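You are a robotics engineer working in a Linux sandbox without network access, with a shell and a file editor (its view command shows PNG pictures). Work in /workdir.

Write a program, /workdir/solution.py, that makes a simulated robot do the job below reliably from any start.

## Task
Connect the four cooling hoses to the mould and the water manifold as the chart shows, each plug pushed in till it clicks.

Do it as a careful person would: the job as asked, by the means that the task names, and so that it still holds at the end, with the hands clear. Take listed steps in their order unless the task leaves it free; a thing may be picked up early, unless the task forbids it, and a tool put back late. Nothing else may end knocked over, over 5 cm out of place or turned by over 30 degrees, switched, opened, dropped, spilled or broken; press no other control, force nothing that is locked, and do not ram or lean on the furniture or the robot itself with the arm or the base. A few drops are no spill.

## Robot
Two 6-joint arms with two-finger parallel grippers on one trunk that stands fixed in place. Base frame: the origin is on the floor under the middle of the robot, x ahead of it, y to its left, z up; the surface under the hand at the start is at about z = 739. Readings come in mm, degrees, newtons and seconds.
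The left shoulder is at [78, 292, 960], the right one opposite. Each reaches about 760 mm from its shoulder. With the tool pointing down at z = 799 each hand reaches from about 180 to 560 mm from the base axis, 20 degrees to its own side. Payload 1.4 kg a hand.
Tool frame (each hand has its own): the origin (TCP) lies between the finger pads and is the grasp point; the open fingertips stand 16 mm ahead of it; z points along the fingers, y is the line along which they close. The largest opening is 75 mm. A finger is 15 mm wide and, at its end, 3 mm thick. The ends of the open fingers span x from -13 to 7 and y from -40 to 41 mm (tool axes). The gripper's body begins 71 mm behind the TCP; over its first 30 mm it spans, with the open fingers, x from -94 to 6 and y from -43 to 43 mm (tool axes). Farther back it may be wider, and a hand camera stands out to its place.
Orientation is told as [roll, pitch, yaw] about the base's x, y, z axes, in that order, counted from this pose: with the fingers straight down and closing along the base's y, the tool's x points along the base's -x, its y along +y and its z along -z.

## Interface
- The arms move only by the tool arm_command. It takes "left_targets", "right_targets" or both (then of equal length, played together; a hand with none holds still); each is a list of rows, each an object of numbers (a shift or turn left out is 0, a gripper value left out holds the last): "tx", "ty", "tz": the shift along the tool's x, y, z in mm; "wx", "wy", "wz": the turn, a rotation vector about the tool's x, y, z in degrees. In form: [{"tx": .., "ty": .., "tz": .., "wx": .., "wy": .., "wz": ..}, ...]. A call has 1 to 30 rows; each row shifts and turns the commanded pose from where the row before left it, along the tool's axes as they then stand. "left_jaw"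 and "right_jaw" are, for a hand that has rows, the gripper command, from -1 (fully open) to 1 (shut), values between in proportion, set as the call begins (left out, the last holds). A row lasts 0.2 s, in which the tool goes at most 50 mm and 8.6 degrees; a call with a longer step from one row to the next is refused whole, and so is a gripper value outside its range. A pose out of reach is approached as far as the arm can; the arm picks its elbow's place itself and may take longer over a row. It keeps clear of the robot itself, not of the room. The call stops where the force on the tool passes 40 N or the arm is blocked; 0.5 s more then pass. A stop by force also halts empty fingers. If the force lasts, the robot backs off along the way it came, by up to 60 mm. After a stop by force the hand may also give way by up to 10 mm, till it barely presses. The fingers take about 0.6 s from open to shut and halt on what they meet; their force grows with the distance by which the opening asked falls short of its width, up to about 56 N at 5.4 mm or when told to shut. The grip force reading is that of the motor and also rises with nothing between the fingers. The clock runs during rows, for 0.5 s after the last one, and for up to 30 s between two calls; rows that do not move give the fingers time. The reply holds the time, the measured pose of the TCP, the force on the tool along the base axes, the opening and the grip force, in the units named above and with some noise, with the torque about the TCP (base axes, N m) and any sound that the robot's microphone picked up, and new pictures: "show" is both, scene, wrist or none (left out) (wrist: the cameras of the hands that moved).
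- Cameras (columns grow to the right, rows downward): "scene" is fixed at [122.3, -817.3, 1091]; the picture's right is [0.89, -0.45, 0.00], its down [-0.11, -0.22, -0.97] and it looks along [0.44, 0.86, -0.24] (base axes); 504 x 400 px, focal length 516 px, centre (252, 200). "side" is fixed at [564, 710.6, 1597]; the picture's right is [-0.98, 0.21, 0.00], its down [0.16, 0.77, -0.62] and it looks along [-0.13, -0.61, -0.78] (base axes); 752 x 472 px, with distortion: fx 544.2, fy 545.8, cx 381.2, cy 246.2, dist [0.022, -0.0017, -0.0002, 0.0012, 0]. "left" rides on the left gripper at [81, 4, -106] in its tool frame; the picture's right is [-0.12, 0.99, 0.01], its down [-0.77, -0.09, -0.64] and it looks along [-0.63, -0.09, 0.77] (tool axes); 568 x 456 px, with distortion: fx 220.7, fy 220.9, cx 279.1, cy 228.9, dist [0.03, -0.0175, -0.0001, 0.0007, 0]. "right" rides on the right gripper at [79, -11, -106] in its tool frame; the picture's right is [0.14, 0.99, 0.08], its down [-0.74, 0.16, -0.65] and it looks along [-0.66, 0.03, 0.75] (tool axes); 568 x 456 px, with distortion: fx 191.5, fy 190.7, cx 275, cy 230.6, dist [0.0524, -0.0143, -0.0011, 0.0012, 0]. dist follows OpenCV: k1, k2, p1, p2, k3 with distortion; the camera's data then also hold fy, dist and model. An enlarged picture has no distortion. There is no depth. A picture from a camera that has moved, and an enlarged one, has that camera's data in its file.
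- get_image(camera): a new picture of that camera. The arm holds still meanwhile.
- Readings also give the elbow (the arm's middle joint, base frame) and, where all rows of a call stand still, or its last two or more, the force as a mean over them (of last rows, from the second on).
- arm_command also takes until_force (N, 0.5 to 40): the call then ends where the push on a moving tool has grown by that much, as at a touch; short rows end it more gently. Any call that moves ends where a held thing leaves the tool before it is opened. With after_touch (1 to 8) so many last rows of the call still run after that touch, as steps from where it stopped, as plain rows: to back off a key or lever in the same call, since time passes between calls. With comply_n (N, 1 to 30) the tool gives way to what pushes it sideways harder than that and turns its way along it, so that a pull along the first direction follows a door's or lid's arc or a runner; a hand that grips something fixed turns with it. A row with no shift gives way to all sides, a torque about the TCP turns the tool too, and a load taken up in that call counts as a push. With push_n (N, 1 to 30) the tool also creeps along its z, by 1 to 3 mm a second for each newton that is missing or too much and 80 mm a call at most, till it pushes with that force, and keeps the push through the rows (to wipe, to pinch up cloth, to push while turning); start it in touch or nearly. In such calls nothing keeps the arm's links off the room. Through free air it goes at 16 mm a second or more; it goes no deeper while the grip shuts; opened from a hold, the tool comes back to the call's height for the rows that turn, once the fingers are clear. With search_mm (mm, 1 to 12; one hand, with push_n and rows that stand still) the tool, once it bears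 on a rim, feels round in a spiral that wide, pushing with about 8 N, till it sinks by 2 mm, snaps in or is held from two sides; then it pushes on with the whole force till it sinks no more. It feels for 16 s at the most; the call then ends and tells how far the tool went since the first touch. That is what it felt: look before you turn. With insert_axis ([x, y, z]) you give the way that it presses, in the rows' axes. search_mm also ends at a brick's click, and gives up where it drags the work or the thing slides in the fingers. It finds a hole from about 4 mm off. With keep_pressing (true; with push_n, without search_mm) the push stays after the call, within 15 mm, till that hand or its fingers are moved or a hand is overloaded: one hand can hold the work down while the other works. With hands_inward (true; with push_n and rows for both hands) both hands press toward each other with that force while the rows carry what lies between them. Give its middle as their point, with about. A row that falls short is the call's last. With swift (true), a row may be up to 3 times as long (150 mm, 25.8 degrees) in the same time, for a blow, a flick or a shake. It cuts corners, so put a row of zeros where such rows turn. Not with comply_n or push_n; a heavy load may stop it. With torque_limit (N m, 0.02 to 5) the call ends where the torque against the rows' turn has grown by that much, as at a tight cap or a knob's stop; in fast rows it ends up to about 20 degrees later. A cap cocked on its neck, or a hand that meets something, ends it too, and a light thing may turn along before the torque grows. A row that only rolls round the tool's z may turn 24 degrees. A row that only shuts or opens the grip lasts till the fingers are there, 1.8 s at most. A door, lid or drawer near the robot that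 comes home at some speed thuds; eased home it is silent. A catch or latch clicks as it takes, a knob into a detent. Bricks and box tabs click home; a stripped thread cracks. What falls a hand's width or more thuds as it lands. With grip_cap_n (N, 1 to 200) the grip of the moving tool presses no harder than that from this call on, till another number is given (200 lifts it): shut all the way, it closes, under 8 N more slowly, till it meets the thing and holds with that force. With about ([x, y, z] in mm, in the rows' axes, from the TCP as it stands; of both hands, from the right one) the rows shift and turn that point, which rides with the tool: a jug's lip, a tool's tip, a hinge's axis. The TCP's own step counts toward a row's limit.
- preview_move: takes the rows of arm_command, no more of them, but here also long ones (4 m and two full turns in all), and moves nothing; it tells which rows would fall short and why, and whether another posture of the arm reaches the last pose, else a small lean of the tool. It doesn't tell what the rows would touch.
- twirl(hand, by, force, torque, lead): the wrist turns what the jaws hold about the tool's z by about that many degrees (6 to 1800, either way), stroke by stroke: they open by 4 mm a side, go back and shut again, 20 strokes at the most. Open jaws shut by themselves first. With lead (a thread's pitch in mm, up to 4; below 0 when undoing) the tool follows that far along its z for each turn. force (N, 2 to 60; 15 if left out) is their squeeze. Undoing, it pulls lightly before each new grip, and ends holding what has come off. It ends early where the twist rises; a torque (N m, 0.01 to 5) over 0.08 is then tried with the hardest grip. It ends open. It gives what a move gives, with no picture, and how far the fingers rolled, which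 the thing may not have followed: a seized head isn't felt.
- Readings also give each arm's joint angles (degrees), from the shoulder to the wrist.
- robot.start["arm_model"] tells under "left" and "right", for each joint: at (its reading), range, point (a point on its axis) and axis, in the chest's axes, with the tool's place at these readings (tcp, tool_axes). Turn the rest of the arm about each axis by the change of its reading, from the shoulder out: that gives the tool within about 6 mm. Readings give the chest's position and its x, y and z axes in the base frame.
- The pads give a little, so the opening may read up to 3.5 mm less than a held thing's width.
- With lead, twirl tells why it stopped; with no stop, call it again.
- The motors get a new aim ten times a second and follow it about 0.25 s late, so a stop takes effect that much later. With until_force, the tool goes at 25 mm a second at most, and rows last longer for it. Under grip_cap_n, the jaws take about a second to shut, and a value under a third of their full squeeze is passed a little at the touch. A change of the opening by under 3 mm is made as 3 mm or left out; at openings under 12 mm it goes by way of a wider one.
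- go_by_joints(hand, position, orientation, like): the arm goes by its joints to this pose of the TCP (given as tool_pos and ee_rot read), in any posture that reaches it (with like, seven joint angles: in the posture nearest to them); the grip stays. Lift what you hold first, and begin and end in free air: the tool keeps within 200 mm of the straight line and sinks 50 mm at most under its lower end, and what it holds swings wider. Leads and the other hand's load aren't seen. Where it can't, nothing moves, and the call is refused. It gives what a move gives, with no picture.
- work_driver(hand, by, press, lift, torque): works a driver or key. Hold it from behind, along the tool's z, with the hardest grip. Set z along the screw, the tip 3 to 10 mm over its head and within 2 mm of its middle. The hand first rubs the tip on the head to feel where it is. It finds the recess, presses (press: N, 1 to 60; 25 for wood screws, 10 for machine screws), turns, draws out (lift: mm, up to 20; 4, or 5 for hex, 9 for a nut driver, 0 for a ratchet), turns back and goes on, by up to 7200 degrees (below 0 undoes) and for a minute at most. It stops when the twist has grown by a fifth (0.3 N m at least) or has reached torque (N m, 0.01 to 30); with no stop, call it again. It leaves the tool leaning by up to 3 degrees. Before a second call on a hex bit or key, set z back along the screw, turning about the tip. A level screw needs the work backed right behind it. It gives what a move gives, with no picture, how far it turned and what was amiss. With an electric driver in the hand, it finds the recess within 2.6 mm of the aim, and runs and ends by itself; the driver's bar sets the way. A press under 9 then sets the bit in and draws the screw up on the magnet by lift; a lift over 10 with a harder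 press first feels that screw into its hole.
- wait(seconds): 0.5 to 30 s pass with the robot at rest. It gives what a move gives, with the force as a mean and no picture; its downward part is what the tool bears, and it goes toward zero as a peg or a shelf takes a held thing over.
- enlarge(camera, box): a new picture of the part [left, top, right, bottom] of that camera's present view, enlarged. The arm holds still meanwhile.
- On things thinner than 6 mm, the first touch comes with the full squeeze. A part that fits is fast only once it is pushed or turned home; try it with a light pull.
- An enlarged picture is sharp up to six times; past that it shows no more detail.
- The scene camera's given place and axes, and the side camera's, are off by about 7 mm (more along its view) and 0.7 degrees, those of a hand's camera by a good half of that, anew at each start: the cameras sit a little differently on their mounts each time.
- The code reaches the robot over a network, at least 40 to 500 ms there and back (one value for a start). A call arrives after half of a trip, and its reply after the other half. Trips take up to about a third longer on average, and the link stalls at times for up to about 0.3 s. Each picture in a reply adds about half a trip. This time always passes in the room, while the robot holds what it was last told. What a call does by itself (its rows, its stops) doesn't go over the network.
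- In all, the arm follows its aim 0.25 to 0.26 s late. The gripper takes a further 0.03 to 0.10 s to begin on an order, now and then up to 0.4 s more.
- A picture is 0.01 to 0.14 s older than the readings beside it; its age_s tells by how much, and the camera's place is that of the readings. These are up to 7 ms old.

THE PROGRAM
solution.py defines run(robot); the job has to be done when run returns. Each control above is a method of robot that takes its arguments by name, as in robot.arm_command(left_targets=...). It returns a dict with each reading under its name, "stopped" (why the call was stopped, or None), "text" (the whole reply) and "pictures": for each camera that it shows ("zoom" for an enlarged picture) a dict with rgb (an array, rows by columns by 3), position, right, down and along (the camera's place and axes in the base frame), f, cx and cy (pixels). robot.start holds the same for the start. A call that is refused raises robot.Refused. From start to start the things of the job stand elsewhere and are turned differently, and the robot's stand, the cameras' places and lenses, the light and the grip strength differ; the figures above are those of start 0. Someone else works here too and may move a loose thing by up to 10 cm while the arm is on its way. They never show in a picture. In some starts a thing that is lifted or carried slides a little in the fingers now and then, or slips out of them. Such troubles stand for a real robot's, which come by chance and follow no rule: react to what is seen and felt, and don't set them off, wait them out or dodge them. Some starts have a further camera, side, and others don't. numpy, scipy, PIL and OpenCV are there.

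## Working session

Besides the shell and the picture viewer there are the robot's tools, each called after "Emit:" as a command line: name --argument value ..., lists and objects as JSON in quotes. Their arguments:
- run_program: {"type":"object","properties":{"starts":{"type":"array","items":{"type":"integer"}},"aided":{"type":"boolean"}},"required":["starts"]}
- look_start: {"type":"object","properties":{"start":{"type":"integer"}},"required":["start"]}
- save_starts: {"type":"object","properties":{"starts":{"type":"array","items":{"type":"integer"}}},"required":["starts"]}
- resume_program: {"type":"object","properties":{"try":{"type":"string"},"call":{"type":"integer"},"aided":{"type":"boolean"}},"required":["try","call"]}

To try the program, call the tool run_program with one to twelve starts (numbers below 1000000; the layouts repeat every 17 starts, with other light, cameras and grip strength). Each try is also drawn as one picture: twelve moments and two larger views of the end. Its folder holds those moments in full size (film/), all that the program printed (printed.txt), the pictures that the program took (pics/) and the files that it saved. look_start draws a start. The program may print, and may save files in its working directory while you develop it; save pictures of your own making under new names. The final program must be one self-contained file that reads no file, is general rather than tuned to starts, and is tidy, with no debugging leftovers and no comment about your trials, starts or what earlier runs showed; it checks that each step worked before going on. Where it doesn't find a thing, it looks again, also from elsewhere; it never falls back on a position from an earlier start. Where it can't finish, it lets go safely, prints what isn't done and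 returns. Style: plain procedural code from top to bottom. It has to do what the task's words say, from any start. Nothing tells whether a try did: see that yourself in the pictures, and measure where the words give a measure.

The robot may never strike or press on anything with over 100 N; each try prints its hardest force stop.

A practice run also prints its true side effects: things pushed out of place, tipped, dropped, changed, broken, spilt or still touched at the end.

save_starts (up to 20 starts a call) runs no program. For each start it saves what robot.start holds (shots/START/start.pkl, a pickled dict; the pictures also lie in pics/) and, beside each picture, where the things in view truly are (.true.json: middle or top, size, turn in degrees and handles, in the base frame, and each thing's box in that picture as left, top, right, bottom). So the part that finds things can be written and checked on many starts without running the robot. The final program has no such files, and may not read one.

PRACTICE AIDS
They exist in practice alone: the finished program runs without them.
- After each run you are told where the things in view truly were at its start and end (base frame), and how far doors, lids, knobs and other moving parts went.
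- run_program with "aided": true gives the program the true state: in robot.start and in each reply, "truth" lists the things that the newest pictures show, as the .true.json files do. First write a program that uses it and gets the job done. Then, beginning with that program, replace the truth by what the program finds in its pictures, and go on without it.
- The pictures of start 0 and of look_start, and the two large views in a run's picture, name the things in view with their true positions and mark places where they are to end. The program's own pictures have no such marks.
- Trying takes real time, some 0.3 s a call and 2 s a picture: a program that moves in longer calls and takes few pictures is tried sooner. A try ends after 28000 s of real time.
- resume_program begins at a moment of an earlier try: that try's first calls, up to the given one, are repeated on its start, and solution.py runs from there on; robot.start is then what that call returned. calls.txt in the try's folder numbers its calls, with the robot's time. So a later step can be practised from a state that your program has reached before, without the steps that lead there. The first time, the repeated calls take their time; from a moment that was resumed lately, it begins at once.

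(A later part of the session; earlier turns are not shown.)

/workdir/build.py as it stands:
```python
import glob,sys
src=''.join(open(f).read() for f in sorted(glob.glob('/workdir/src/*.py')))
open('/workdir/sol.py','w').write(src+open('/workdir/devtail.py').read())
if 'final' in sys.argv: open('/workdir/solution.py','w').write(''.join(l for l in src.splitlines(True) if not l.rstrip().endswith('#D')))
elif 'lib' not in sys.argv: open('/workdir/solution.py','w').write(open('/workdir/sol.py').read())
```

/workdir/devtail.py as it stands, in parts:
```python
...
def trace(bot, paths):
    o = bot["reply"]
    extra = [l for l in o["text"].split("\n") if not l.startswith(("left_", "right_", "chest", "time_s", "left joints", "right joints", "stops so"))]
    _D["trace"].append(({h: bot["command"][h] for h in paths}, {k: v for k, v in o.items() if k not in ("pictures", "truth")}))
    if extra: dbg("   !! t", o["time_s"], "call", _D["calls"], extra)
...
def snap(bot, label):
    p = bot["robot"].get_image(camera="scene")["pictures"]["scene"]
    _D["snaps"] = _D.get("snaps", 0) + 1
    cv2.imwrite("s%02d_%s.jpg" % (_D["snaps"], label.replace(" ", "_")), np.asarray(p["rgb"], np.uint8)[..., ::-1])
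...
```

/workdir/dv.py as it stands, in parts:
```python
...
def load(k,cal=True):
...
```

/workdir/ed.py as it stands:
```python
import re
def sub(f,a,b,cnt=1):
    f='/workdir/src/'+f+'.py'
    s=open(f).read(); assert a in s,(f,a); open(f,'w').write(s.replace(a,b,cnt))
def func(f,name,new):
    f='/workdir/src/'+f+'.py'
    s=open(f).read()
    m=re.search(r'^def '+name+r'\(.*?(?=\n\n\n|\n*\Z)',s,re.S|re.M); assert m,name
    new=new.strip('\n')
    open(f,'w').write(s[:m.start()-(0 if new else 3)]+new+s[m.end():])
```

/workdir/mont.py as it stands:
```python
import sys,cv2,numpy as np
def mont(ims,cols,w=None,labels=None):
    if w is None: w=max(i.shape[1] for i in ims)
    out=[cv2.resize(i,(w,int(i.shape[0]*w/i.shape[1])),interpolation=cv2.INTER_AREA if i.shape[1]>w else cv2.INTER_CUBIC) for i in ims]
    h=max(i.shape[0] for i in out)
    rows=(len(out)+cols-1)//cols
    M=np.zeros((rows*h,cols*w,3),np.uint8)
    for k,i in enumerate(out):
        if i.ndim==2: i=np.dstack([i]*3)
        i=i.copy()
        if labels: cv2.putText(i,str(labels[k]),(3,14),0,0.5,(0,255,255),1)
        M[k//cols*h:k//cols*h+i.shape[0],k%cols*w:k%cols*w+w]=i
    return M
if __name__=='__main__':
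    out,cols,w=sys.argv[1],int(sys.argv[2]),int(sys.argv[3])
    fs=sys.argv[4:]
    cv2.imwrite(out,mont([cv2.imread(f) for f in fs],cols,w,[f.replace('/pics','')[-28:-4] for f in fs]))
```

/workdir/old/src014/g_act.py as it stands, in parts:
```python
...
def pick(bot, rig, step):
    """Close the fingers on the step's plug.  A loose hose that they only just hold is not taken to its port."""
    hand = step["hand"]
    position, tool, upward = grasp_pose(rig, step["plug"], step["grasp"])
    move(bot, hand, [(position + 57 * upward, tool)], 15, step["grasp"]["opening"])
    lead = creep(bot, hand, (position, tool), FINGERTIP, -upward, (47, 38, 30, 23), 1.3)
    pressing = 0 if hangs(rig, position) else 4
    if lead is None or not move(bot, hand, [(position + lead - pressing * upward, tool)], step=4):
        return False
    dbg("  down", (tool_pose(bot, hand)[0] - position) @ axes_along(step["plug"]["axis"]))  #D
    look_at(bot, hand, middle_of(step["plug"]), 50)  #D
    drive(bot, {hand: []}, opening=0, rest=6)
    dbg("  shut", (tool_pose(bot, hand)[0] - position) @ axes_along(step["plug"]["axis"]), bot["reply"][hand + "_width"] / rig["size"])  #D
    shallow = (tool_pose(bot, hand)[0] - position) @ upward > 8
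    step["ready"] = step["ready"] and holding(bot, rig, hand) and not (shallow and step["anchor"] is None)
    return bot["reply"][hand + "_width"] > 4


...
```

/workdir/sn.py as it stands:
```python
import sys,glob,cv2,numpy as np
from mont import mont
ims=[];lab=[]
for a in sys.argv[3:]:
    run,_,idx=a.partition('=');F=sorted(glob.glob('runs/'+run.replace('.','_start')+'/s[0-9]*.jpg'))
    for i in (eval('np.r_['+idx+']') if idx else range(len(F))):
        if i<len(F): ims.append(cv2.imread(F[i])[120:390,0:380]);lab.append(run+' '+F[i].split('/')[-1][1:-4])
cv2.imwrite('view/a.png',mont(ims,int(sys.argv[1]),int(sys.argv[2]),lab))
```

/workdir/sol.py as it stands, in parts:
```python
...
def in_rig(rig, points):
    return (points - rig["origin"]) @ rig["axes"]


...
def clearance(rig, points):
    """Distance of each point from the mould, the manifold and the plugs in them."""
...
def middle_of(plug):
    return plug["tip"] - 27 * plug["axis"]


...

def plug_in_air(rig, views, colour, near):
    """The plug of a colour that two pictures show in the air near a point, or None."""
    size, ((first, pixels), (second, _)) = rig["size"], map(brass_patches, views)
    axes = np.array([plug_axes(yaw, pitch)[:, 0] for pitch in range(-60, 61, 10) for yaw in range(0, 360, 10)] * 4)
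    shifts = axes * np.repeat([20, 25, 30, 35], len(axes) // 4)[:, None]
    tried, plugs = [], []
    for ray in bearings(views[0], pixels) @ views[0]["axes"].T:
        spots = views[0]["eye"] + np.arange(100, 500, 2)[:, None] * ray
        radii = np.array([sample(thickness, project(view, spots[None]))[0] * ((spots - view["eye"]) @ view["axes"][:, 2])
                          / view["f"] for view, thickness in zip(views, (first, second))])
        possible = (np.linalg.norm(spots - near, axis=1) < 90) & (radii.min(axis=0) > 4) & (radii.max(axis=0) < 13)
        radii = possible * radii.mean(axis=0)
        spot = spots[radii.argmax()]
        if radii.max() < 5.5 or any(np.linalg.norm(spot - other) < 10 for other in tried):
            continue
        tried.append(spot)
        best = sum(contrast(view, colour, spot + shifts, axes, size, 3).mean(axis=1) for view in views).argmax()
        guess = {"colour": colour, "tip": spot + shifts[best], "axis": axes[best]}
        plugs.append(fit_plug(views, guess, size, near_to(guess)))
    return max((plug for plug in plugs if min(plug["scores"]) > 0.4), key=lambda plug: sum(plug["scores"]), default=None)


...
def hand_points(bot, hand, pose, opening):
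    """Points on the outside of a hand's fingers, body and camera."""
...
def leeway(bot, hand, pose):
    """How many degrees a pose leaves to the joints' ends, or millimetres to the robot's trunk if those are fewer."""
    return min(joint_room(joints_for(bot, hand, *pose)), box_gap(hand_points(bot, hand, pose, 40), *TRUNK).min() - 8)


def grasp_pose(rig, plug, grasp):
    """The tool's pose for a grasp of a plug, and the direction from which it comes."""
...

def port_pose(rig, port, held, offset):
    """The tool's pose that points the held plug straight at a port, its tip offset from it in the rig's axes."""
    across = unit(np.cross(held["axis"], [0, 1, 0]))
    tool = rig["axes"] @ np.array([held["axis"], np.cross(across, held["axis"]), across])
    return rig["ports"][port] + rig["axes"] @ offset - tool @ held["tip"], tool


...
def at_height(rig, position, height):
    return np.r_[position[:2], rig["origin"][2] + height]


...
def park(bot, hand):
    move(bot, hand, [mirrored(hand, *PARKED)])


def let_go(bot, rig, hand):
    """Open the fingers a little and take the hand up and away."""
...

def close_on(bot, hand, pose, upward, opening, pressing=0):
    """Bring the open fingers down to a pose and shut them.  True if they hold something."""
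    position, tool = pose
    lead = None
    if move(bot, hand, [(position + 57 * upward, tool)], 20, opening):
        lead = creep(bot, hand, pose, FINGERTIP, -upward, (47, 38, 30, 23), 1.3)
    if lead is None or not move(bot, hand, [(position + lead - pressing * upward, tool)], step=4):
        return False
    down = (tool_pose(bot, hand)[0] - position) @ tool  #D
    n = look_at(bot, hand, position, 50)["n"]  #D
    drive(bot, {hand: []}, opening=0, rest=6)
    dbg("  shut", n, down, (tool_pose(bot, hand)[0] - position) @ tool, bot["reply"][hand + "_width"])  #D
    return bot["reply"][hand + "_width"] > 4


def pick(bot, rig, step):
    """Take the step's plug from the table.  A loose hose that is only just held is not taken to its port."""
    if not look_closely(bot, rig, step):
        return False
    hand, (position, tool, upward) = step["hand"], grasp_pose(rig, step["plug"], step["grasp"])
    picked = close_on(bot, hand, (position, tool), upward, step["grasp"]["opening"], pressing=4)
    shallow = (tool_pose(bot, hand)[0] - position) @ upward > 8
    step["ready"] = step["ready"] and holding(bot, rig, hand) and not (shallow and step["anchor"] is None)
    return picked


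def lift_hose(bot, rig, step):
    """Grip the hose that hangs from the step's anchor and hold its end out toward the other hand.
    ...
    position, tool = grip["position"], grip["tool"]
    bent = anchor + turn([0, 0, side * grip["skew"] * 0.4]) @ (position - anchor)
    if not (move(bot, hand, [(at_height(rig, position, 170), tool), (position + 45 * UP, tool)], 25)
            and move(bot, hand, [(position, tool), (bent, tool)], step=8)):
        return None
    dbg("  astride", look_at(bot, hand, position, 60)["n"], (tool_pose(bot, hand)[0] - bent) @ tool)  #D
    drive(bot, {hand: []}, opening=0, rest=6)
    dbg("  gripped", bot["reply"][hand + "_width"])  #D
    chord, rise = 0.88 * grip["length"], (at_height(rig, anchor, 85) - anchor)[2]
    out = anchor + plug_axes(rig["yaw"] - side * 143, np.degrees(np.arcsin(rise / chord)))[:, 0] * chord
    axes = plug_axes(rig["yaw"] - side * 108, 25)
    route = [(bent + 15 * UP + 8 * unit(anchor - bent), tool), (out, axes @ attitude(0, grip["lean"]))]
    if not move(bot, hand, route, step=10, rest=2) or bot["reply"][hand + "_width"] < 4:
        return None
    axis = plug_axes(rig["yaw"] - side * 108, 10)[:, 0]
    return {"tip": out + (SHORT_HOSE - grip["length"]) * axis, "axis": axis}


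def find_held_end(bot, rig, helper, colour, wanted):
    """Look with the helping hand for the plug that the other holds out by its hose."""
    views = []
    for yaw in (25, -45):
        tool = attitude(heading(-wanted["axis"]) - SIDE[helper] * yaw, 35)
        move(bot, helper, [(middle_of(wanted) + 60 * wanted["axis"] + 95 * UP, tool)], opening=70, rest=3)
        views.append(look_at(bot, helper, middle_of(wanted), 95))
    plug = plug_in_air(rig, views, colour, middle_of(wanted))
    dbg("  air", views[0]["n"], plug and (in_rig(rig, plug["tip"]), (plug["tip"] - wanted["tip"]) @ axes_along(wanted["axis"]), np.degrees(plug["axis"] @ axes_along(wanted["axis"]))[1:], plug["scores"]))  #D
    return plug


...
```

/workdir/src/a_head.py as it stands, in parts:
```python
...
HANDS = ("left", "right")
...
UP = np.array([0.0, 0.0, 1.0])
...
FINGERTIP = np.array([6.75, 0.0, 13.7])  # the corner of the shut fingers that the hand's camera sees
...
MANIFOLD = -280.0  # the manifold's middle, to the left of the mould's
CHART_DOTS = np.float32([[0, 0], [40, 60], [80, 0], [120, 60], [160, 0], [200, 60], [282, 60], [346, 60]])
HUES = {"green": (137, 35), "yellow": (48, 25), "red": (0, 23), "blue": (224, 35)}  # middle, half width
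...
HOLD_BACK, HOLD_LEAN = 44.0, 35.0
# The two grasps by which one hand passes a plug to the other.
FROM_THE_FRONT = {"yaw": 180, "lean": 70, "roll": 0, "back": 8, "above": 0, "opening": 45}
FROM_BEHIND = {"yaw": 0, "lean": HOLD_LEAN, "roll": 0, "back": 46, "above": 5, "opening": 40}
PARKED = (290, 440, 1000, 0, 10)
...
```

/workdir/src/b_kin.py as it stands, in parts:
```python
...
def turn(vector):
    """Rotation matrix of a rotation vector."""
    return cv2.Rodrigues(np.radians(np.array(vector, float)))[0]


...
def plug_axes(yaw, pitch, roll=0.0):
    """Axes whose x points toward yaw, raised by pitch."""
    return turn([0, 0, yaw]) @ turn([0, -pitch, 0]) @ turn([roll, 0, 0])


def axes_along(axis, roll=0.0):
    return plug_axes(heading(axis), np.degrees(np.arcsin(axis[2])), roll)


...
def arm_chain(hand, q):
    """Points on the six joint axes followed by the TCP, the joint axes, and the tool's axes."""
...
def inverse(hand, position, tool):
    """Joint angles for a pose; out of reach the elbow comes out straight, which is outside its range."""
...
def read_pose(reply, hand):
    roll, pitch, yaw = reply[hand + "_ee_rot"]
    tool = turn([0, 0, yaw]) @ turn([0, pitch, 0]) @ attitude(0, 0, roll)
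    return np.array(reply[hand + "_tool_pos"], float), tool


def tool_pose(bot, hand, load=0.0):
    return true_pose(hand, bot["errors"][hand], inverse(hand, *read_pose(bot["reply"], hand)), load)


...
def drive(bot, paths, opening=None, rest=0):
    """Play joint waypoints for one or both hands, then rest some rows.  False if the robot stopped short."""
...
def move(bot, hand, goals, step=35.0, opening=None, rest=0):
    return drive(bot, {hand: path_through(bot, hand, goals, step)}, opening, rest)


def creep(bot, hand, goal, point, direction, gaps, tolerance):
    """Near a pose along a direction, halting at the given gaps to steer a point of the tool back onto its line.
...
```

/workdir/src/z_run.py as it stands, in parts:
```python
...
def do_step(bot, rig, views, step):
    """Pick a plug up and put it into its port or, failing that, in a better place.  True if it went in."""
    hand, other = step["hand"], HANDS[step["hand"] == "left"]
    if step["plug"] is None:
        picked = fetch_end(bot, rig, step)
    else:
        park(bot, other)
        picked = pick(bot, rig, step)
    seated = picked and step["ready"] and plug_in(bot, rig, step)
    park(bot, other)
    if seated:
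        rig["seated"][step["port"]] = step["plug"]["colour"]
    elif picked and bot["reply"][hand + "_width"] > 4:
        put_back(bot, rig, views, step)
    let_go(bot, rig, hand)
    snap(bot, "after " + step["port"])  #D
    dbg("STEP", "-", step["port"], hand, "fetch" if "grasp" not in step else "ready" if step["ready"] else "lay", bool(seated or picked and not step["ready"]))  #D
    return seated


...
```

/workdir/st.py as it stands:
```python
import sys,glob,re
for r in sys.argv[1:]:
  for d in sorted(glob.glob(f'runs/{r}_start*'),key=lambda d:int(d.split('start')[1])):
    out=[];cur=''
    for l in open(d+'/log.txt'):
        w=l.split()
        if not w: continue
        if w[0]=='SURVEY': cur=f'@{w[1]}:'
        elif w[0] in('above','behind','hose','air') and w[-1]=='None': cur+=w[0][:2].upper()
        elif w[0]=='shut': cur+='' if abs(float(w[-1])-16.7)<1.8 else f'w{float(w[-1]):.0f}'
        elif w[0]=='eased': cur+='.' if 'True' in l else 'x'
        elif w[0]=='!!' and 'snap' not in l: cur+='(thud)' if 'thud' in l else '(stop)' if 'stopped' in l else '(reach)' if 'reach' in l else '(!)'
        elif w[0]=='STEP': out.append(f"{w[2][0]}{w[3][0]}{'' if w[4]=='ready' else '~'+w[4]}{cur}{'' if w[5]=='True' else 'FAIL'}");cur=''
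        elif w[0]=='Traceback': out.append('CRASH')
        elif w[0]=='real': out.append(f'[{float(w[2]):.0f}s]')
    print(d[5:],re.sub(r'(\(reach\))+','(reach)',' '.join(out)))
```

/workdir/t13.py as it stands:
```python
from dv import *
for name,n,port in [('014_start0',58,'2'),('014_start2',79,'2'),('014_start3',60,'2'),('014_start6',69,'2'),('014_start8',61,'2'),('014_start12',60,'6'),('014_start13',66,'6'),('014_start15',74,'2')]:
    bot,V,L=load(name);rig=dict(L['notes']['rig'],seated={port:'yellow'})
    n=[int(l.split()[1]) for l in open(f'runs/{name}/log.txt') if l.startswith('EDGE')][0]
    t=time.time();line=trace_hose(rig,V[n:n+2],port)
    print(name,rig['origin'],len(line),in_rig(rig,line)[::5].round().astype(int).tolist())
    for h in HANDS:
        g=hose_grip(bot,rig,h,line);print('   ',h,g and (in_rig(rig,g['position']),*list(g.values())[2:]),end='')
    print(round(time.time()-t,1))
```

View /workdir/view/a.png

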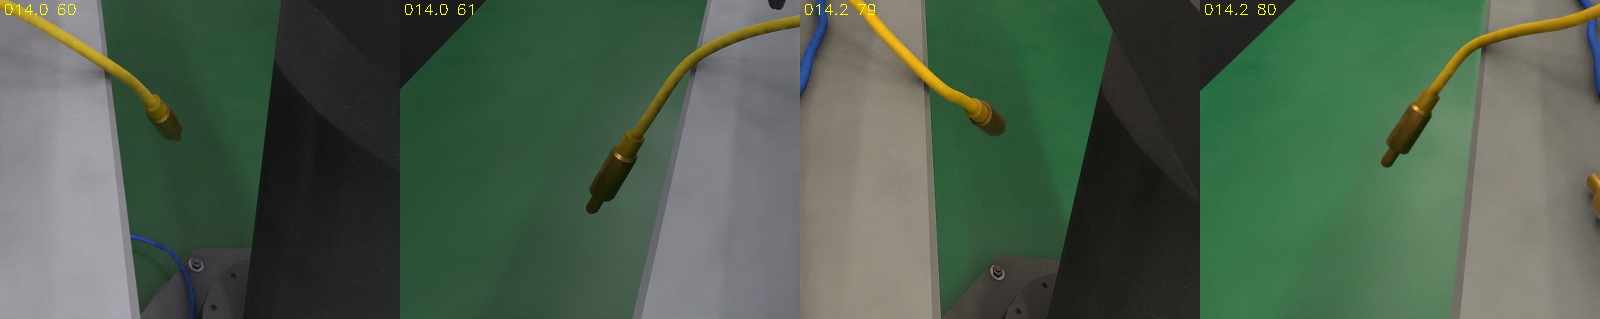

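```bash
cd /workdir && python3 - <<'E'
from ed import *
sub('e_plug','''def plug_in_air(rig, views, colour, near):
    """The plug of a colour that two pictures show in the air near a point, or None."""''','''def plug_in_air(rig, views, colour, expected):
    """The plug of a colour that two pictures show in the air, roughly where it is expected, or None."""''')
sub('e_plug','''    axes = np.array([plug_axes(yaw, pitch)[:, 0] for pitch in range(-60, 61, 10) for yaw in range(0, 360, 10)] * 4)
''','''    axes = np.array([axes_along(expected["axis"]) @ plug_axes(yaw, pitch)[:, 0]
                     for pitch in range(-70, 71, 10) for yaw in range(-80, 81, 10)] * 4)
''')
sub('e_plug','''        possible = (np.linalg.norm(spots - near, axis=1) < 90) & (radii.min(axis=0) > 4) & (radii.max(axis=0) < 13)
        radii = possible * radii.mean(axis=0)
''','''        near = np.linalg.norm(spots - middle_of(expected), axis=1) < 100
        radii = radii.mean(axis=0) * (near & (radii.min(axis=0) > 4) & (radii.max(axis=0) < 13))
''')
E
python3 build.py; sed -i 's/V\[n:n+2\]/[V[n+2],V[n+4]]/' t13.py; python3 t13.py
```

```text
014_start0 [485.9 115.6 737.7] 18 [[-44, 21, 77], [-83, 19, 72], [-120, 15, 59], [-157, 21, 43]]
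    left (array([-154.9,   21.8,   47.1]), 20, 50, 120)    right (array([-154.7,   20.1,   47.1]), 20, 0, 120)0.1
014_start2 [480.8 169.9 739.7] 13 [[-44, 20, 76], [-83, 16, 71], [-119, 5, 60]]
    left (array([-117.2,    5.8,   63.8]), 20, 15, 80)    right None0.1
014_start3 [480.  132.5 731.5] 11 [[-43, 20, 76], [-82, 18, 81], [-121, 11, 84]]
    left None    right None0.0
014_start6 [505.  -86.2 736.5] 28 [[-44, 21, 76], [-83, 20, 71], [-120, 16, 57], [-156, 23, 42], [-191, 32, 25], [-220, 22, 1]]
    left (array([-195.8,   32.5,   24.4]), 20, 15, 168)    right (array([-195.7,   31.4,   24.4]), 20, 15, 168)0.0
014_start8 [535.  241.4 727.2] 8 [[-44, 19, 73], [-83, 16, 67]]
    left None    right None0.0
014_start12 [503.5  45.1 732. ] 28 [[-44, -102, 37], [-83, -104, 34], [-120, -120, 27], [-158, -120, 18], [-193, -103, 11], [-230, -97, -2]]
    left (array([-147. , -121.7,   22.1]), 20, 30, 112)    right (array([-147.2, -124.3,   22.1]), 20, 15, 112)0.1
014_start13 [466.   96.9 737.4] 28 [[-45, -97, 35], [-84, -99, 31], [-124, -102, 26], [-163, -96, 21], [-201, -93, 10], [-237, -97, -6]]
    left (array([-167.5,  -93.3,   21.9]), 20, 30, 128)    right (array([-167.6,  -95.9,   21.9]), 20, 15, 128)0.1
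014_start15 [487.8 148.5 730.6] 20 [[-44, 21, 77], [-83, 17, 71], [-120, 10, 60], [-147, 36, 46]]
    left (array([-110.5,   11.8,   65.6]), 20, 40, 72)    right (array([-146.3,   32.1,   48.1]), 40, 30, 120)0.1
```

```bash
cd /workdir && python3 - <<'E'
from ed import *
sub('g_act','plug_in_air(rig, views, colour, middle_of(wanted))','plug_in_air(rig, views, colour, wanted)')
E
sed -i 's/^_LIMIT, _SETBACKS = .*/_LIMIT, _SETBACKS = 380, 1/' devtail.py; python3 build.py
```

```text
(no output)
```

Emit:
run_program --starts '[0,8,13]' --aided true

```text
start 0: the program ran to its end; ended at 477 s after 328 calls; force stops 0; side effects: none; picture: runs/017_start0/film.png
truly, at the start (base frame, mm): blue hose middle [311.0, 59.0, 744.0]; blue hose plug middle [349.0, 340.0, 748.0], turned -16.0 degrees; blue hose plug middle [307.0, -226.0, 748.0], turned -180.0 degrees; red hose middle [389.0, 82.0, 744.0]; red hose plug middle [412.0, 356.0, 748.0], turned -4.0 degrees; red hose plug middle [363.0, -192.0, 748.0], turned 167.0 degrees; yellow hose middle [457.0, 258.0, 745.0]; yellow hose plug middle [455.0, 404.0, 748.0], turned -164.0 degrees; yellow hose plug middle [421.0, 112.0, 748.0], turned -14.0 degrees; green hose middle [445.0, -163.0, 745.0]; green hose plug middle [456.0, -22.0, 748.0], turned 177.0 degrees; green hose plug middle [450.0, -303.0, 748.0], turned 7.0 degrees
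truly, at the end (base frame, mm): blue hose middle [308.0, 90.0, 744.0]; blue hose plug middle [348.0, 371.0, 748.0], turned -15.0 degrees; blue hose plug middle [304.0, -195.0, 748.0], turned 2.0 degrees; red hose middle [389.0, 82.0, 744.0]; red hose plug middle [412.0, 356.0, 748.0], turned -5.0 degrees; red hose plug middle [363.0, -192.0, 748.0], turned 175.0 degrees; yellow hose middle [398.0, 84.0, 783.0]; yellow hose plug middle [472.0, 18.0, 778.0], turned -91.0 degrees; yellow hose plug middle [479.0, 143.0, 818.0], turned -172.0 degrees; green hose middle [395.0, 80.0, 798.0]; green hose plug middle [477.0, 102.0, 779.0], turned 90.0 degrees; green hose plug middle [474.0, 59.0, 818.0], turned 90.0 degrees
Connected: {'2': 'yellow', '6': 'yellow', '3': 'green', '5': 'green'}

start 8: the program ran to its end; ended at 393 s after 246 calls; force stops 0; side effects: none; picture: runs/017_start8/film.png
truly, at the start (base frame, mm): blue hose middle [386.0, 143.0, 737.0]; blue hose plug middle [352.0, 423.0, 741.0], turned 36.0 degrees; blue hose plug middle [407.0, -140.0, 741.0], turned 14.0 degrees; red hose middle [438.0, 107.0, 737.0]; red hose plug middle [413.0, 380.0, 741.0], turned 4.0 degrees; red hose plug middle [475.0, -164.0, 741.0], turned 17.0 degrees; yellow hose middle [500.0, 441.0, 738.0]; yellow hose plug middle [501.0, 591.0, 741.0], turned 2.0 degrees; yellow hose plug middle [489.0, 291.0, 741.0], turned 176.0 degrees; green hose middle [525.0, -77.0, 738.0]; green hose plug middle [458.0, 37.0, 741.0], turned 45.0 degrees; green hose plug middle [551.0, -212.0, 741.0], turned -172.0 degrees
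truly, at the end (base frame, mm): blue hose middle [412.0, 207.0, 743.0]; blue hose plug middle [407.0, 489.0, 743.0], turned -143.0 degrees; blue hose plug middle [407.0, -75.0, 741.0], turned 0.0 degrees; red hose middle [438.0, 107.0, 737.0]; red hose plug middle [413.0, 380.0, 741.0], turned 2.0 degrees; red hose plug middle [475.0, -164.0, 741.0], turned 9.0 degrees; yellow hose middle [460.0, 187.0, 781.0]; yellow hose plug middle [545.0, 139.0, 769.0], turned 95.0 degrees; yellow hose plug middle [532.0, 256.0, 806.0], turned 107.0 degrees; green hose middle [493.0, -85.0, 738.0]; green hose plug middle [454.0, 40.0, 741.0], turned 32.0 degrees; green hose plug middle [484.0, -222.0, 741.0], turned 173.0 degrees
Connected: {'2': 'yellow', '6': 'yellow'}

start 13: the program ran to its end; ended at 502 s after 327 calls; force stops 0; side effects: none; picture: runs/017_start13/film.png
truly, at the start (base frame, mm): blue hose middle [294.0, 70.0, 743.0]; blue hose plug middle [291.0, 353.0, 747.0], turned 3.0 degrees; blue hose plug middle [295.0, -213.0, 747.0], turned 5.0 degrees; red hose middle [428.0, 69.0, 745.0]; red hose plug middle [431.0, 335.0, 747.0], turned -172.0 degrees; red hose plug middle [354.0, -191.0, 748.0], turned -119.0 degrees; yellow hose middle [366.0, 150.0, 744.0]; yellow hose plug middle [359.0, 300.0, 747.0], turned 87.0 degrees; yellow hose plug middle [377.0, 0.0, 747.0], turned 16.0 degrees; green hose middle [395.0, -165.0, 744.0]; green hose plug middle [339.0, -41.0, 747.0], turned 26.0 degrees; green hose plug middle [413.0, -301.0, 747.0], turned -167.0 degrees
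truly, at the end (base frame, mm): blue hose middle [295.0, 77.0, 743.0]; blue hose plug middle [290.0, 360.0, 747.0], turned 1.0 degrees; blue hose plug middle [295.0, -206.0, 747.0], turned 0.0 degrees; red hose middle [440.0, 61.0, 743.0]; red hose plug middle [433.0, 334.0, 747.0], turned 3.0 degrees; red hose plug middle [449.0, -211.0, 747.0], turned -176.0 degrees; yellow hose middle [382.0, 58.0, 782.0]; yellow hose plug middle [460.0, 0.0, 775.0], turned -85.0 degrees; yellow hose plug middle [461.0, 117.0, 811.0], turned -122.0 degrees; green hose middle [383.0, 50.0, 791.0]; green hose plug middle [460.0, 38.0, 812.0], turned -83.0 degrees; green hose plug middle [461.0, 78.0, 775.0], turned -91.0 degrees
Connected: {'2': 'yellow', '6': 'yellow', '3': 'green', '5': 'green'}
```

```bash
cd /workdir && python3 st.py 017; for k in 0 8 13; do grep -E "^  (hose|astride|gripped|air|passed|shut|hold|eased)|!!|STEP|Error" runs/017_start$k/log.txt | tr -d "'," | sed 's/np.float32//g;s/array//g;s/  */ /g' | cut -c1-170 | grep -v snap; done
```

```text
017_start0 2l@50:. 6l~fetch@60:(stop)(!)(!)(!)(!)(!)(!)(!)(!)(!)(!)(!)(!)(!)(!)(!)(!)(!)(!)(!)(!)(!)(!)(!)(!)(!)(!)(!)(!)(!)(!)(!)(!)(!)(!)(!)(!)(!)(!)(!)(!)(!)(!)(!)(!).(!)(!)(!)(!) 3r@78:(!)(!)(!)(!)(!)(!)(!)(!)(!)(!)(!)(!)(!)(!)(!)(!)(!)(!)(!)(!)(!)(!)(!)(!)(!)(!)(!)(!)(!)(!)(!)(!).(!)(!)(!)(!) 5r~fetch@88:(!)(!)(!)(!)(!)(!)(!)(!)(!)(!)(!)(!)(!)(!)(!)(!)(!)(!)(!)(!)(!)(!)(!)(!)(!)(!)(!)(!)(!)(!)(!)(!)(!)(!)(!)(!)(!)(!)(!)(!)(!)(!)(!)(!)(!)(!)(!)(!)(!)(!)(!).(!)(!)(!)(!) [603s]
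017_start8 2l@51:. 6l~fetch@61:. 1l~lay@75: 5r~lay@82: [437s]
017_start13 2l@56:. 6l~fetch@66:. 3r@82:. 5r~fetch@92:. [596s]
 shut 56 [-0.5 0.1 -0.9] [-0.3 -0.4 -0.9] 17.4
 hold 57 0.78 [47.3 -0.5 -9.2] [-0.7 -2.1]
 eased [13. -0.9 0.7] True 18
STEP - 2 left ready True
 hose 64 28 (([-194.4 32.4 23.2]) 30 40 168)
 astride 66 [ 1.6 -4. -2.3]
 gripped 6.6
 air 67 (([-170.7 -204.6 76.6]) ([ 2.3 33.4 -31.4]) ([ 18.5 -18.3]) [(0.9899298) (0.9973971)])
 air 69 (([-172.3 -186.9 105. ]) ([-20.7 36.8 -12.3]) ([23.8 -7. ]) [(0.88974315) (0.99950093)])
 !! t 182.3 call 135 [the left forearm leant on something up to 46 N hardest press of base trunk or arm so far: 46 N stopped in row 6 (left hand): the arm was blocked (fo
 !! t 185.7 call 136 [hardest press of base trunk or arm so far: 46 N]
 !! t 189.4 call 138 [hardest press of base trunk or arm so far: 46 N]
 air 71 (([-184.7 -175. 88.6]) ([-18.9 38.8 -31. ]) ([ 20.2 -13.4]) [(0.9390244) (0.9988052)])
 !! t 193.2 call 140 [hardest press of base trunk or arm so far: 46 N]
 !! t 194.2 call 141 [hardest press of base trunk or arm so far: 46 N]
 !! t 195.4 call 142 [hardest press of base trunk or arm so far: 46 N]
 !! t 196.6 call 143 [hardest press of base trunk or arm so far: 46 N]
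 !! t 197.6 call 144 [hardest press of base trunk or arm so far: 46 N]
 !! t 198.4 call 145 [hardest press of base trunk or arm so far: 46 N]
 !! t 199.2 call 146 [hardest press of base trunk or arm so far: 46 N]
 !! t 200.9 call 147 [hardest press of base trunk or arm so far: 46 N]
 !! t 203.1 call 149 [hardest press of base trunk or arm so far: 46 N]
 shut 73 [-0.7 -1.7 -0.6] [ 0.6 -1.2 -0.3] 17.6
 !! t 204.9 call 151 [hardest press of base trunk or arm so far: 46 N]
 passed [ 0.5 1.2 -0.4]
 !! t 208.1 call 152 [hardest press of base trunk or arm so far: 46 N]
 !! t 208.9 call 153 [hardest press of base trunk or arm so far: 46 N]
 !! t 210.1 call 154 [hardest press of base trunk or arm so far: 46 N]
 !! t 211.3 call 155 [hardest press of base trunk or arm so far: 46 N]
 !! t 212.3 call 156 [hardest press of base trunk or arm so far: 46 N]
 !! t 214.1 call 157 [hardest press of base trunk or arm so far: 46 N]
 !! t 216.2 call 159 [hardest press of base trunk or arm so far: 46 N]
 shut 74 [ 0.9 -0.7 -0.5] [ 0.3 -0.5 -0.2] 17.6
 !! t 217.7 call 161 [hardest press of base trunk or arm so far: 46 N]
 !! t 218.9 call 162 [hardest press of base trunk or arm so far: 46 N]
 !! t 220.7 call 163 [hardest press of base trunk or arm so far: 46 N]
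 !! t 224.9 call 164 [hardest press of base trunk or arm so far: 46 N]
 !! t 226.3 call 165 [hardest press of base trunk or arm so far: 46 N]
 !! t 230.3 call 166 [hardest press of base trunk or arm so far: 46 N]
 !! t 232.4 call 167 [hardest press of base trunk or arm so far: 46 N]
 !! t 233.4 call 169 [hardest press of base trunk or arm so far: 46 N]
 !! t 237.4 call 170 [hardest press of base trunk or arm so far: 46 N]
 hold 75 0.75 [48. -0.5 -4.7] [-0.7 0.9]
 !! t 238.7 call 173 [hardest press of base trunk or arm so far: 46 N]
 !! t 239.7 call 174 [hardest press of base trunk or arm so far: 46 N]
 !! t 240.6 call 175 [hardest press of base trunk or arm so far: 46 N]
 !! t 241.6 call 176 [hardest press of base trunk or arm so far: 46 N]
 !! t 242.4 call 177 [hardest press of base trunk or arm so far: 46 N]
 !! t 243.2 call 178 [hardest press of base trunk or arm so far: 46 N]
 !! t 244.0 call 179 [hardest press of base trunk or arm so far: 46 N]
 !! t 244.8 call 180 [hardest press of base trunk or arm so far: 46 N]
 !! t 246.7 call 182 [hardest press of base trunk or arm so far: 46 N]
 !! t 247.9 call 183 [hardest press of base trunk or arm so far: 46 N]
 !! t 249.1 call 184 [hardest press of base trunk or arm so far: 46 N]
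 !! t 250.2 call 185 [hardest press of base trunk or arm so far: 46 N]
 !! t 251.4 call 186 [hardest press of base trunk or arm so far: 46 N]
 !! t 252.6 call 187 [hardest press of base trunk or arm so far: 46 N]
 !! t 253.8 call 188 [hardest press of base trunk or arm so far: 46 N]
 !! t 257.2 call 190 [hardest press of base trunk or arm so far: 46 N]
 eased [14. 0.6 -0.1] True 21
 !! t 260.6 call 191 [hardest press of base trunk or arm so far: 46 N]
 !! t 262.0 call 192 [hardest press of base trunk or arm so far: 46 N]
 !! t 263.1 call 193 [hardest press of base trunk or arm so far: 46 N]
 !! t 264.9 call 194 [hardest press of base trunk or arm so far: 46 N]
STEP - 6 left fetch True
 !! t 267.9 call 196 [hardest press of base trunk or arm so far: 46 N]
 !! t 277.3 call 201 [hardest press of base trunk or arm so far: 46 N]
 !! t 282.5 call 202 [hardest press of base trunk or arm so far: 46 N]
 !! t 285.8 call 204 [hardest press of base trunk or arm so far: 46 N]
 !! t 286.8 call 206 [hardest press of base trunk or arm so far: 46 N]
 !! t 287.8 call 207 [hardest press of base trunk or arm so far: 46 N]
 !! t 288.9 call 208 [hardest press of base trunk or arm so far: 46 N]
 !! t 290.1 call 209 [hardest press of base trunk or arm so far: 46 N]
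 !! t 291.1 call 210 [hardest press of base trunk or arm so far: 46 N]
 !! t 291.9 call 211 [hardest press of base trunk or arm so far: 46 N]
 !! t 293.9 call 212 [hardest press of base trunk or arm so far: 46 N]
 !! t 296.0 call 214 [hardest press of base trunk or arm so far: 46 N]
 shut 84 [ 0.6 -0.6 -0.3] [ 0.2 -0. 0.4] 17.4
 !! t 297.6 call 215 [hardest press of base trunk or arm so far: 46 N]
 !! t 304.2 call 216 [hardest press of base trunk or arm so far: 46 N]
 !! t 305.8 call 217 [hardest press of base trunk or arm so far: 46 N]
 !! t 309.8 call 218 [hardest press of base trunk or arm so far: 46 N]
 !! t 310.7 call 220 [hardest press of base trunk or arm so far: 46 N]
 !! t 314.3 call 221 [hardest press of base trunk or arm so far: 46 N]
 hold 85 0.72 [ 44.2 0.5 -12.1] [ 0.6 -0.2]
 !! t 315.7 call 224 [hardest press of base trunk or arm so far: 46 N]
 !! t 316.6 call 225 [hardest press of base trunk or arm so far: 46 N]
 !! t 317.8 call 226 [hardest press of base trunk or arm so far: 46 N]
 !! t 318.8 call 227 [hardest press of base trunk or arm so far: 46 N]
 !! t 319.6 call 228 [hardest press of base trunk or arm so far: 46 N]
 !! t 320.4 call 229 [hardest press of base trunk or arm so far: 46 N]
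 !! t 321.2 call 230 [hardest press of base trunk or arm so far: 46 N]
 !! t 323.1 call 232 [hardest press of base trunk or arm so far: 46 N]
 !! t 324.3 call 233 [hardest press of base trunk or arm so far: 46 N]
 !! t 325.5 call 234 [hardest press of base trunk or arm so far: 46 N]
 !! t 326.6 call 235 [hardest press of base trunk or arm so far: 46 N]
 !! t 327.8 call 236 [hardest press of base trunk or arm so far: 46 N]
 !! t 329.0 call 237 [hardest press of base trunk or arm so far: 46 N]
 !! t 330.2 call 238 [hardest press of base trunk or arm so far: 46 N]
 !! t 333.6 call 240 [hardest press of base trunk or arm so far: 46 N]
 eased [13.2 0.7 0.6] True 21
 !! t 336.8 call 241 [hardest press of base trunk or arm so far: 46 N]
 !! t 338.1 call 242 [hardest press of base trunk or arm so far: 46 N]
 !! t 339.3 call 243 [hardest press of base trunk or arm so far: 46 N]
 !! t 340.7 call 244 [hardest press of base trunk or arm so far: 46 N]
STEP - 3 right ready True
 !! t 343.8 call 246 [hardest press of base trunk or arm so far: 46 N]
 !! t 355.8 call 251 [hardest press of base trunk or arm so far: 46 N]
 hose 92 28 (([-190.1 -52.7 22.6]) 30 15 168)
 !! t 359.9 call 254 [hardest press of base trunk or arm so far: 46 N]
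 !! t 365.1 call 255 [hardest press of base trunk or arm so far: 46 N]
 !! t 367.3 call 256 [hardest press of base trunk or arm so far: 46 N]
 astride 94 [ 0.5 10.2 -2.7]
 !! t 374.0 call 258 [hardest press of base trunk or arm so far: 46 N]
 gripped 7.5
 !! t 378.4 call 259 [hardest press of base trunk or arm so far: 46 N]
 !! t 382.4 call 260 [hardest press of base trunk or arm so far: 46 N]
 !! t 386.3 call 262 [hardest press of base trunk or arm so far: 46 N]
 air 95 (([-195.2 138.7 100.1]) ([-8.6 -2.6 -5.5]) ([-1.2 -7.6]) [(0.74583226) (0.854662)])
 !! t 387.6 call 264 [hardest press of base trunk or arm so far: 46 N]
 !! t 391.4 call 265 [hardest press of base trunk or arm so far: 46 N]
 !! t 395.3 call 267 [hardest press of base trunk or arm so far: 46 N]
 air 97 (([-197.2 133.1 111.6]) ([-2.3 1. -4.1]) ([ 0.2 -0.9]) [(0.6994758) (0.8145598)])
 !! t 398.3 call 269 [hardest press of base trunk or arm so far: 46 N]
 !! t 399.3 call 270 [hardest press of base trunk or arm so far: 46 N]
 !! t 400.5 call 271 [hardest press of base trunk or arm so far: 46 N]
 !! t 401.7 call 272 [hardest press of base trunk or arm so far: 46 N]
 !! t 402.7 call 273 [hardest press of base trunk or arm so far: 46 N]
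 !! t 404.5 call 274 [hardest press of base trunk or arm so far: 46 N]
 !! t 406.6 call 276 [hardest press of base trunk or arm so far: 46 N]
 shut 99 [1.2 0.1 0.3] [1.8 0.3 0.5] 17.6
 !! t 408.5 call 278 [hardest press of base trunk or arm so far: 46 N]
 passed [ 0.2 -0.3 -1.9]
 !! t 410.7 call 279 [hardest press of base trunk or arm so far: 46 N]
 !! t 411.5 call 280 [hardest press of base trunk or arm so far: 46 N]
 !! t 412.6 call 281 [hardest press of base trunk or arm so far: 46 N]
 !! t 413.9 call 282 [hardest press of base trunk or arm so far: 46 N]
 !! t 414.9 call 283 [hardest press of base trunk or arm so far: 46 N]
 !! t 415.7 call 284 [hardest press of base trunk or arm so far: 46 N]
 !! t 417.5 call 285 [hardest press of base trunk or arm so far: 46 N]
 !! t 419.6 call 287 [hardest press of base trunk or arm so far: 46 N]
 shut 100 [-1. -1.7 0.6] [-0.6 -0.4 0.5] 17.6
 !! t 421.1 call 289 [hardest press of base trunk or arm so far: 46 N]
 !! t 422.3 call 290 [hardest press of base trunk or arm so far: 46 N]
 !! t 423.7 call 291 [hardest press of base trunk or arm so far: 46 N]
 !! t 427.1 call 292 [hardest press of base trunk or arm so far: 46 N]
 !! t 428.5 call 293 [hardest press of base trunk or arm so far: 46 N]
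 !! t 432.6 call 294 [hardest press of base trunk or arm so far: 46 N]
 !! t 434.8 call 295 [hardest press of base trunk or arm so far: 46 N]
 !! t 435.7 call 297 [hardest press of base trunk or arm so far: 46 N]
 !! t 439.1 call 298 [hardest press of base trunk or arm so far: 46 N]
 hold 101 0.53 [50. -0.1 -3.1] [-0.3 1.6]
 !! t 440.4 call 301 [hardest press of base trunk or arm so far: 46 N]
 !! t 441.4 call 302 [hardest press of base trunk or arm so far: 46 N]
 !! t 442.6 call 303 [hardest press of base trunk or arm so far: 46 N]
 !! t 443.6 call 304 [hardest press of base trunk or arm so far: 46 N]
 !! t 444.6 call 305 [hardest press of base trunk or arm so far: 46 N]
 !! t 445.3 call 306 [hardest press of base trunk or arm so far: 46 N]
 !! t 446.1 call 307 [hardest press of base trunk or arm so far: 46 N]
 !! t 448.0 call 309 [hardest press of base trunk or arm so far: 46 N]
 !! t 449.2 call 310 [hardest press of base trunk or arm so far: 46 N]
 !! t 450.4 call 311 [hardest press of base trunk or arm so far: 46 N]
 !! t 451.6 call 312 [hardest press of base trunk or arm so far: 46 N]
 !! t 452.8 call 313 [hardest press of base trunk or arm so far: 46 N]
 !! t 454.0 call 314 [hardest press of base trunk or arm so far: 46 N]
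 !! t 455.2 call 315 [hardest press of base trunk or arm so far: 46 N]
 !! t 458.6 call 317 [hardest press of base trunk or arm so far: 46 N]
 eased [15.5 -0.5 -0.6] True 21
 !! t 461.2 call 318 [hardest press of base trunk or arm so far: 46 N]
 !! t 462.6 call 319 [hardest press of base trunk or arm so far: 46 N]
 !! t 463.8 call 320 [hardest press of base trunk or arm so far: 46 N]
 !! t 465.5 call 321 [hardest press of base trunk or arm so far: 46 N]
STEP - 5 right fetch True
 !! t 468.8 call 323 [hardest press of base trunk or arm so far: 46 N]
 !! t 476.6 call 328 [hardest press of base trunk or arm so far: 46 N]
 shut 57 [-0.2 -1.3 -1. ] [ 0.7 -0.3 -0.6] 16.0
 hold 58 0.81 [ 44.2 -0.7 -10.5] [-0.9 -0.6]
 eased [11.5 -0.8 1.2] True 21
STEP - 2 left ready True
 hose 65 28 (([-197.1 23.1 23.5]) 20 30 168)
 astride 67 [ 1.4 -2.2 0. ]
 gripped 6.8
 air 68 (([-216.6 -185. 109.8]) ([ 2.4 -17.2 2.4]) ([-5.4 0. ]) [(0.8726429) (0.8561283)])
 shut 70 [0.9 0.3 0.3] [1. 0.5 0.2] 16.3
 passed [ 1.3 -0.9 -2.5]
 shut 71 [-0.5 2. 0.1] [ 0.9 -0.2 1. ] 16.3
 hold 72 0.68 [44.2 -1. -3.5] [-1.6 1.3]
 eased [12.7 0.9 -0.4] True 21
STEP - 6 left fetch True
 shut 81 [-2. 1.2 -1.6] [-1.9 4.1 -1.1] 16.1
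STEP - 1 left lay True
 shut 88 [ 0.5 -0.4 -0.4] [ 0.1 -1.3 -0.1] 16.1
STEP - 5 right lay True
 shut 62 [-0.7 -0.2 -0.5] [-1.2 -1.5 0.4] 16.1
 hold 63 0.74 [41.6 -0.7 -9.9] [-1.1 -3.6]
 eased [12.3 -0.3 -0.3] True 18
STEP - 2 left ready True
 hose 70 28 (([-183.4 27.2 29.1]) 30 30 152)
 astride 72 [-0.2 -2.8 -1. ]
 gripped 7.2
 air 73 (([-203.2 -198.7 93.2]) ([ 4.1 -7.7 -17.6]) ([ -3. -12.8]) [(0.9600736) (0.7198326)])
 air 75 (([-192.5 -196. 126.7]) ([-0.3 1.6 1.4]) ([1. 1.]) [(0.8283163) (0.883527)])
 shut 77 [ 0.9 -0.1 0.2] [0.9 0.3 0.1] 16.2
 passed [ 0.8 -1.1 -1.7]
 shut 78 [-0.3 0.6 -0.9] [-0. -0.4 -0.6] 16.2
 hold 79 0.74 [44.7 -0.9 -5.5] [-1.2 0.6]
 eased [13.3 0.6 -0.1] True 21
STEP - 6 left fetch True
 shut 88 [-1.2 -0.6 -1.3] [-1.2 4. -0.8] 16.2
 hold 89 0.71 [41.3 0.5 -9.8] [ 0.8 -2.9]
 eased [13.4 0.5 -0. ] True 21
STEP - 3 right ready True
 hose 96 28 (([-184.5 -59.5 23.9]) 30 15 160)
 astride 98 [ 0.5 -0.4 -2.4]
 gripped 6.8
 air 99 (([-169.8 142.9 106. ]) ([-17.7 -22.7 0.6]) ([-12.7 -6.1]) [(0.6870312) (0.89743125)])
 air 101 (([-193.2 132.8 117.6]) ([-1.1 -1.2 -0.8]) ([-1.6 0.8]) [(0.68018985) (0.7692921)])
 shut 103 [0.6 0.2 0.7] [ 0.9 -0.5 0.7] 16.5
 passed [-0.4 0.5 -1.1]
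 shut 104 [-1.1 -0.4 -1.5] [-0.4 0.7 -0.6] 16.2
 hold 105 0.4 [46.3 0.7 -2.6] [0.9 0.7]
 eased [13.9 -0.6 0.5] True 18
STEP - 5 right fetch True
```

```bash
cd /workdir && sed -i 's/"right joints", "stops so"/"right joints", "stops so", "hardest press"/' devtail.py && grep -m1 leant runs/017_start0/log.txt; python3 - <<'E'
from dv import *
bot,V,L=load('017_start0');rig=dict(L['notes']['rig'],seated={'2':'yellow'})
for c,o in L['trace']:
    if 160<o['time_s']<184 and 'left' in c:
        p,R=read_pose(o,'left');q=inverse('left',p,R);pts=arm_chain('left',q)[0]
        print(o['time_s'],q.round(),inverse('left',*c['left']).round(),in_rig(rig,pts[[3,4,6]]).round().tolist(),clearance(rig,pts[[3,4]]),o['left_width'])
E
python3 sn.py 4 400 017.0=2,3 017.13=2,3
```

```text
   !! t 182.3 call 135 ['the left forearm leant on something, up to 46 N', 'hardest press of base, trunk or arm so far: 46 N', 'stopped in row 6 (left hand): the arm was blocked (forearm on something outside); the commanded pose is now the measured one']
160.6 [-24.  26. 119.  31.  55.  87.] [-24.  26. 119.  29.  55.  86.] [[-133.0, 43.0, 294.0], [-128.0, 42.0, 220.0], [-160.0, -65.0, 90.0]] [220.7 161.7] 6.6
172.8 [-19.  48.  94.  79.  64. 117.] [-19.  49.  94.  81.  65. 118.] [[-38.0, 47.0, 241.0], [-85.0, 60.0, 185.0], [-174.0, -52.0, 90.0]] [126. 107.] 6.6
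182.3 [-20.  53.  86.  89.  56. 117.] [-22.  65.  70.  88.  51. 118.] [[-16.0, 36.0, 235.0], [-70.0, 51.0, 186.0], [-178.0, -40.0, 88.0]] [113.3  96.3] 6.6
```

View /workdir/view/a.png

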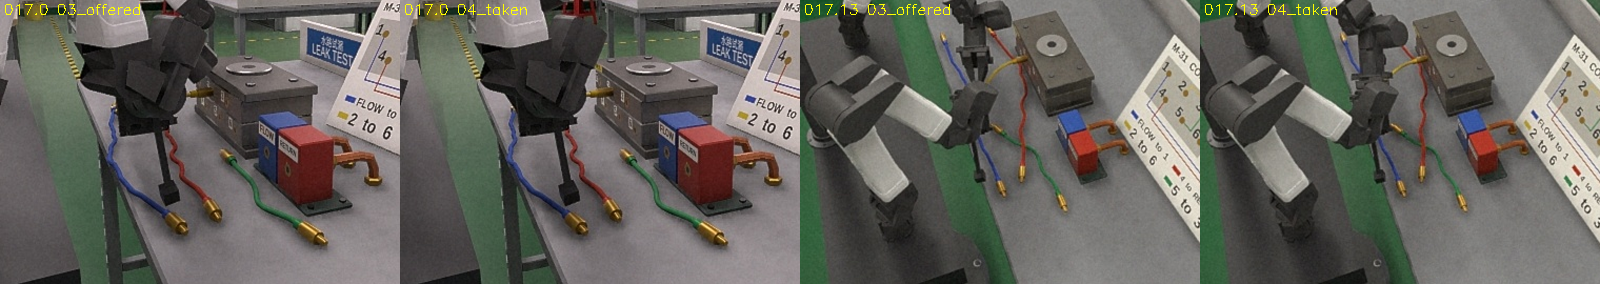

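```bash
cd /workdir && python3 - <<'E'
from ed import *
sub('f_plan','''def port_pose(''','''def in_free_air(bot, rig, hand, pose):
    points = hand_points(bot, hand, pose, 45)
    return leeway(bot, hand, pose) > 3 and clearance(rig, points).min() > 15 and in_rig(rig, points)[:, 2].min() > 18


def grasp_in_air(bot, rig, hand, plug, grasp):
    """Like grasp_pose, for a plug in the air and with the hand rolled about it as far as need be.  None if none fits."""
    for roll in (0, 15, -15, 30, -30):
        position, tool, upward = grasp_pose(rig, plug, dict(grasp, roll=roll))
        if all(in_free_air(bot, rig, hand, (position + lift * upward, tool)) for lift in (0, 57)):
            return position, tool, upward
    return None


def port_pose(''')
sub('a_head','''"lean": 70, "roll": 0,''','''"lean": 70,''')
sub('a_head','''"lean": HOLD_LEAN, "roll": 0, "back": 46, "above": 5''','''"lean": HOLD_LEAN, "back": 46, "above": 7''')
sub('g_act','''def close_on(bot, hand, pose, upward, opening, pressing=0):
    """Bring the open fingers down to a pose and shut them.  True if they hold something."""
    position, tool = pose
''','''def close_on(bot, hand, position, tool, upward, opening, pressing=0):
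    """Bring the open fingers down to a pose and shut them.  True if they hold something."""
''')
sub('g_act','''creep(bot, hand, pose, FINGERTIP''','''creep(bot, hand, (position, tool), FINGERTIP''')
sub('g_act','''close_on(bot, hand, (position, tool), upward,''','''close_on(bot, hand, position, tool, upward,''')
sub('g_act','''    chord, rise = 0.88 * grip["length"], (at_height(rig, anchor, 85) - anchor)[2]
    out = anchor + plug_axes(rig["yaw"] - side * 143, np.degrees(np.arcsin(rise / chord)))[:, 0] * chord
''','''    chord, rise = 0.88 * grip["length"], min((at_height(rig, anchor, 110) - anchor)[2], 0.5 * grip["length"])
    out = anchor + plug_axes(rig["yaw"] - side * 143, np.degrees(np.arcsin(rise / chord)))[:, 0] * chord
''')
func('g_act','fetch_end','''def offer_plug(bot, rig, step, wanted):
    """Turn the held hose till both hands can get at its plug.  Returns the helper's grasp pose, or None."""
    hand, helper = step["hand"], HANDS[step["hand"] == "left"]
    for _ in range(3):
        plug = step["plug"] = find_held_end(bot, rig, helper, rig["seated"][step["other"]], wanted)
        if plug is None:
            return None
        offered = grasp_in_air(bot, rig, helper, plug, FROM_THE_FRONT)
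        if offered is not None and grasp_in_air(bot, rig, hand, plug, FROM_BEHIND) is not None:
            return offered
        position, tool = tool_pose(bot, hand)
        turns = [turn(share * np.degrees(np.cross(plug["axis"], wanted["axis"]))) for share in (1, 0.75, 0.5, 0.25, 0)]
        mend = next((mend for mend in turns if in_free_air(bot, rig, hand, (position + 8 * UP, mend @ tool))), turns[-1])
        move(bot, hand, [(position + 8 * UP, mend @ tool)], step=10)
        wanted = dict(wanted, tip=position + mend @ (plug["tip"] - position))
    return None


def fetch_end(bot, rig, step):
    """Get hold of the plug that hangs over the table's edge: lift its hose, pass it to the other hand and take it back."""
    hand, helper, wanted = step["hand"], HANDS[step["hand"] == "left"], lift_hose(bot, rig, step)
    offered = None if wanted is None else offer_plug(bot, rig, step, wanted)
    if offered is None:
        return False
    picked = close_on(bot, helper, *offered, FROM_THE_FRONT["opening"])
    if picked:
        snap(bot, "offered")  #D
        drive(bot, {hand: []}, opening=FROM_BEHIND["opening"], rest=5)
        position, tool, upward = grasp_in_air(bot, rig, hand, step["plug"], FROM_BEHIND)
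        picked = close_on(bot, hand, position + tool_pose(bot, helper)[0] - offered[0], tool, upward, FROM_BEHIND["opening"])
    let_go(bot, rig, helper)
    park(bot, helper)
    return picked
''')
E
sed -i 's/^_LIMIT, _SETBACKS = .*/_LIMIT, _SETBACKS = 1400, 6/' devtail.py; python3 build.py
cat > seg.sh <<'E'
seg () { awk -v n="$2" '$1=="SURVEY"{p=($2==n)} p' runs/$1/log.txt | grep -vE "${3:-creep|push|  port|heard: snap'\]}" | tr -d "'," | sed 's/np.float32//g;s/array//g;s/hand: //;s/  */ /g' | cut -c1-${W:-200}; }
E
```

```text
(no output)
```

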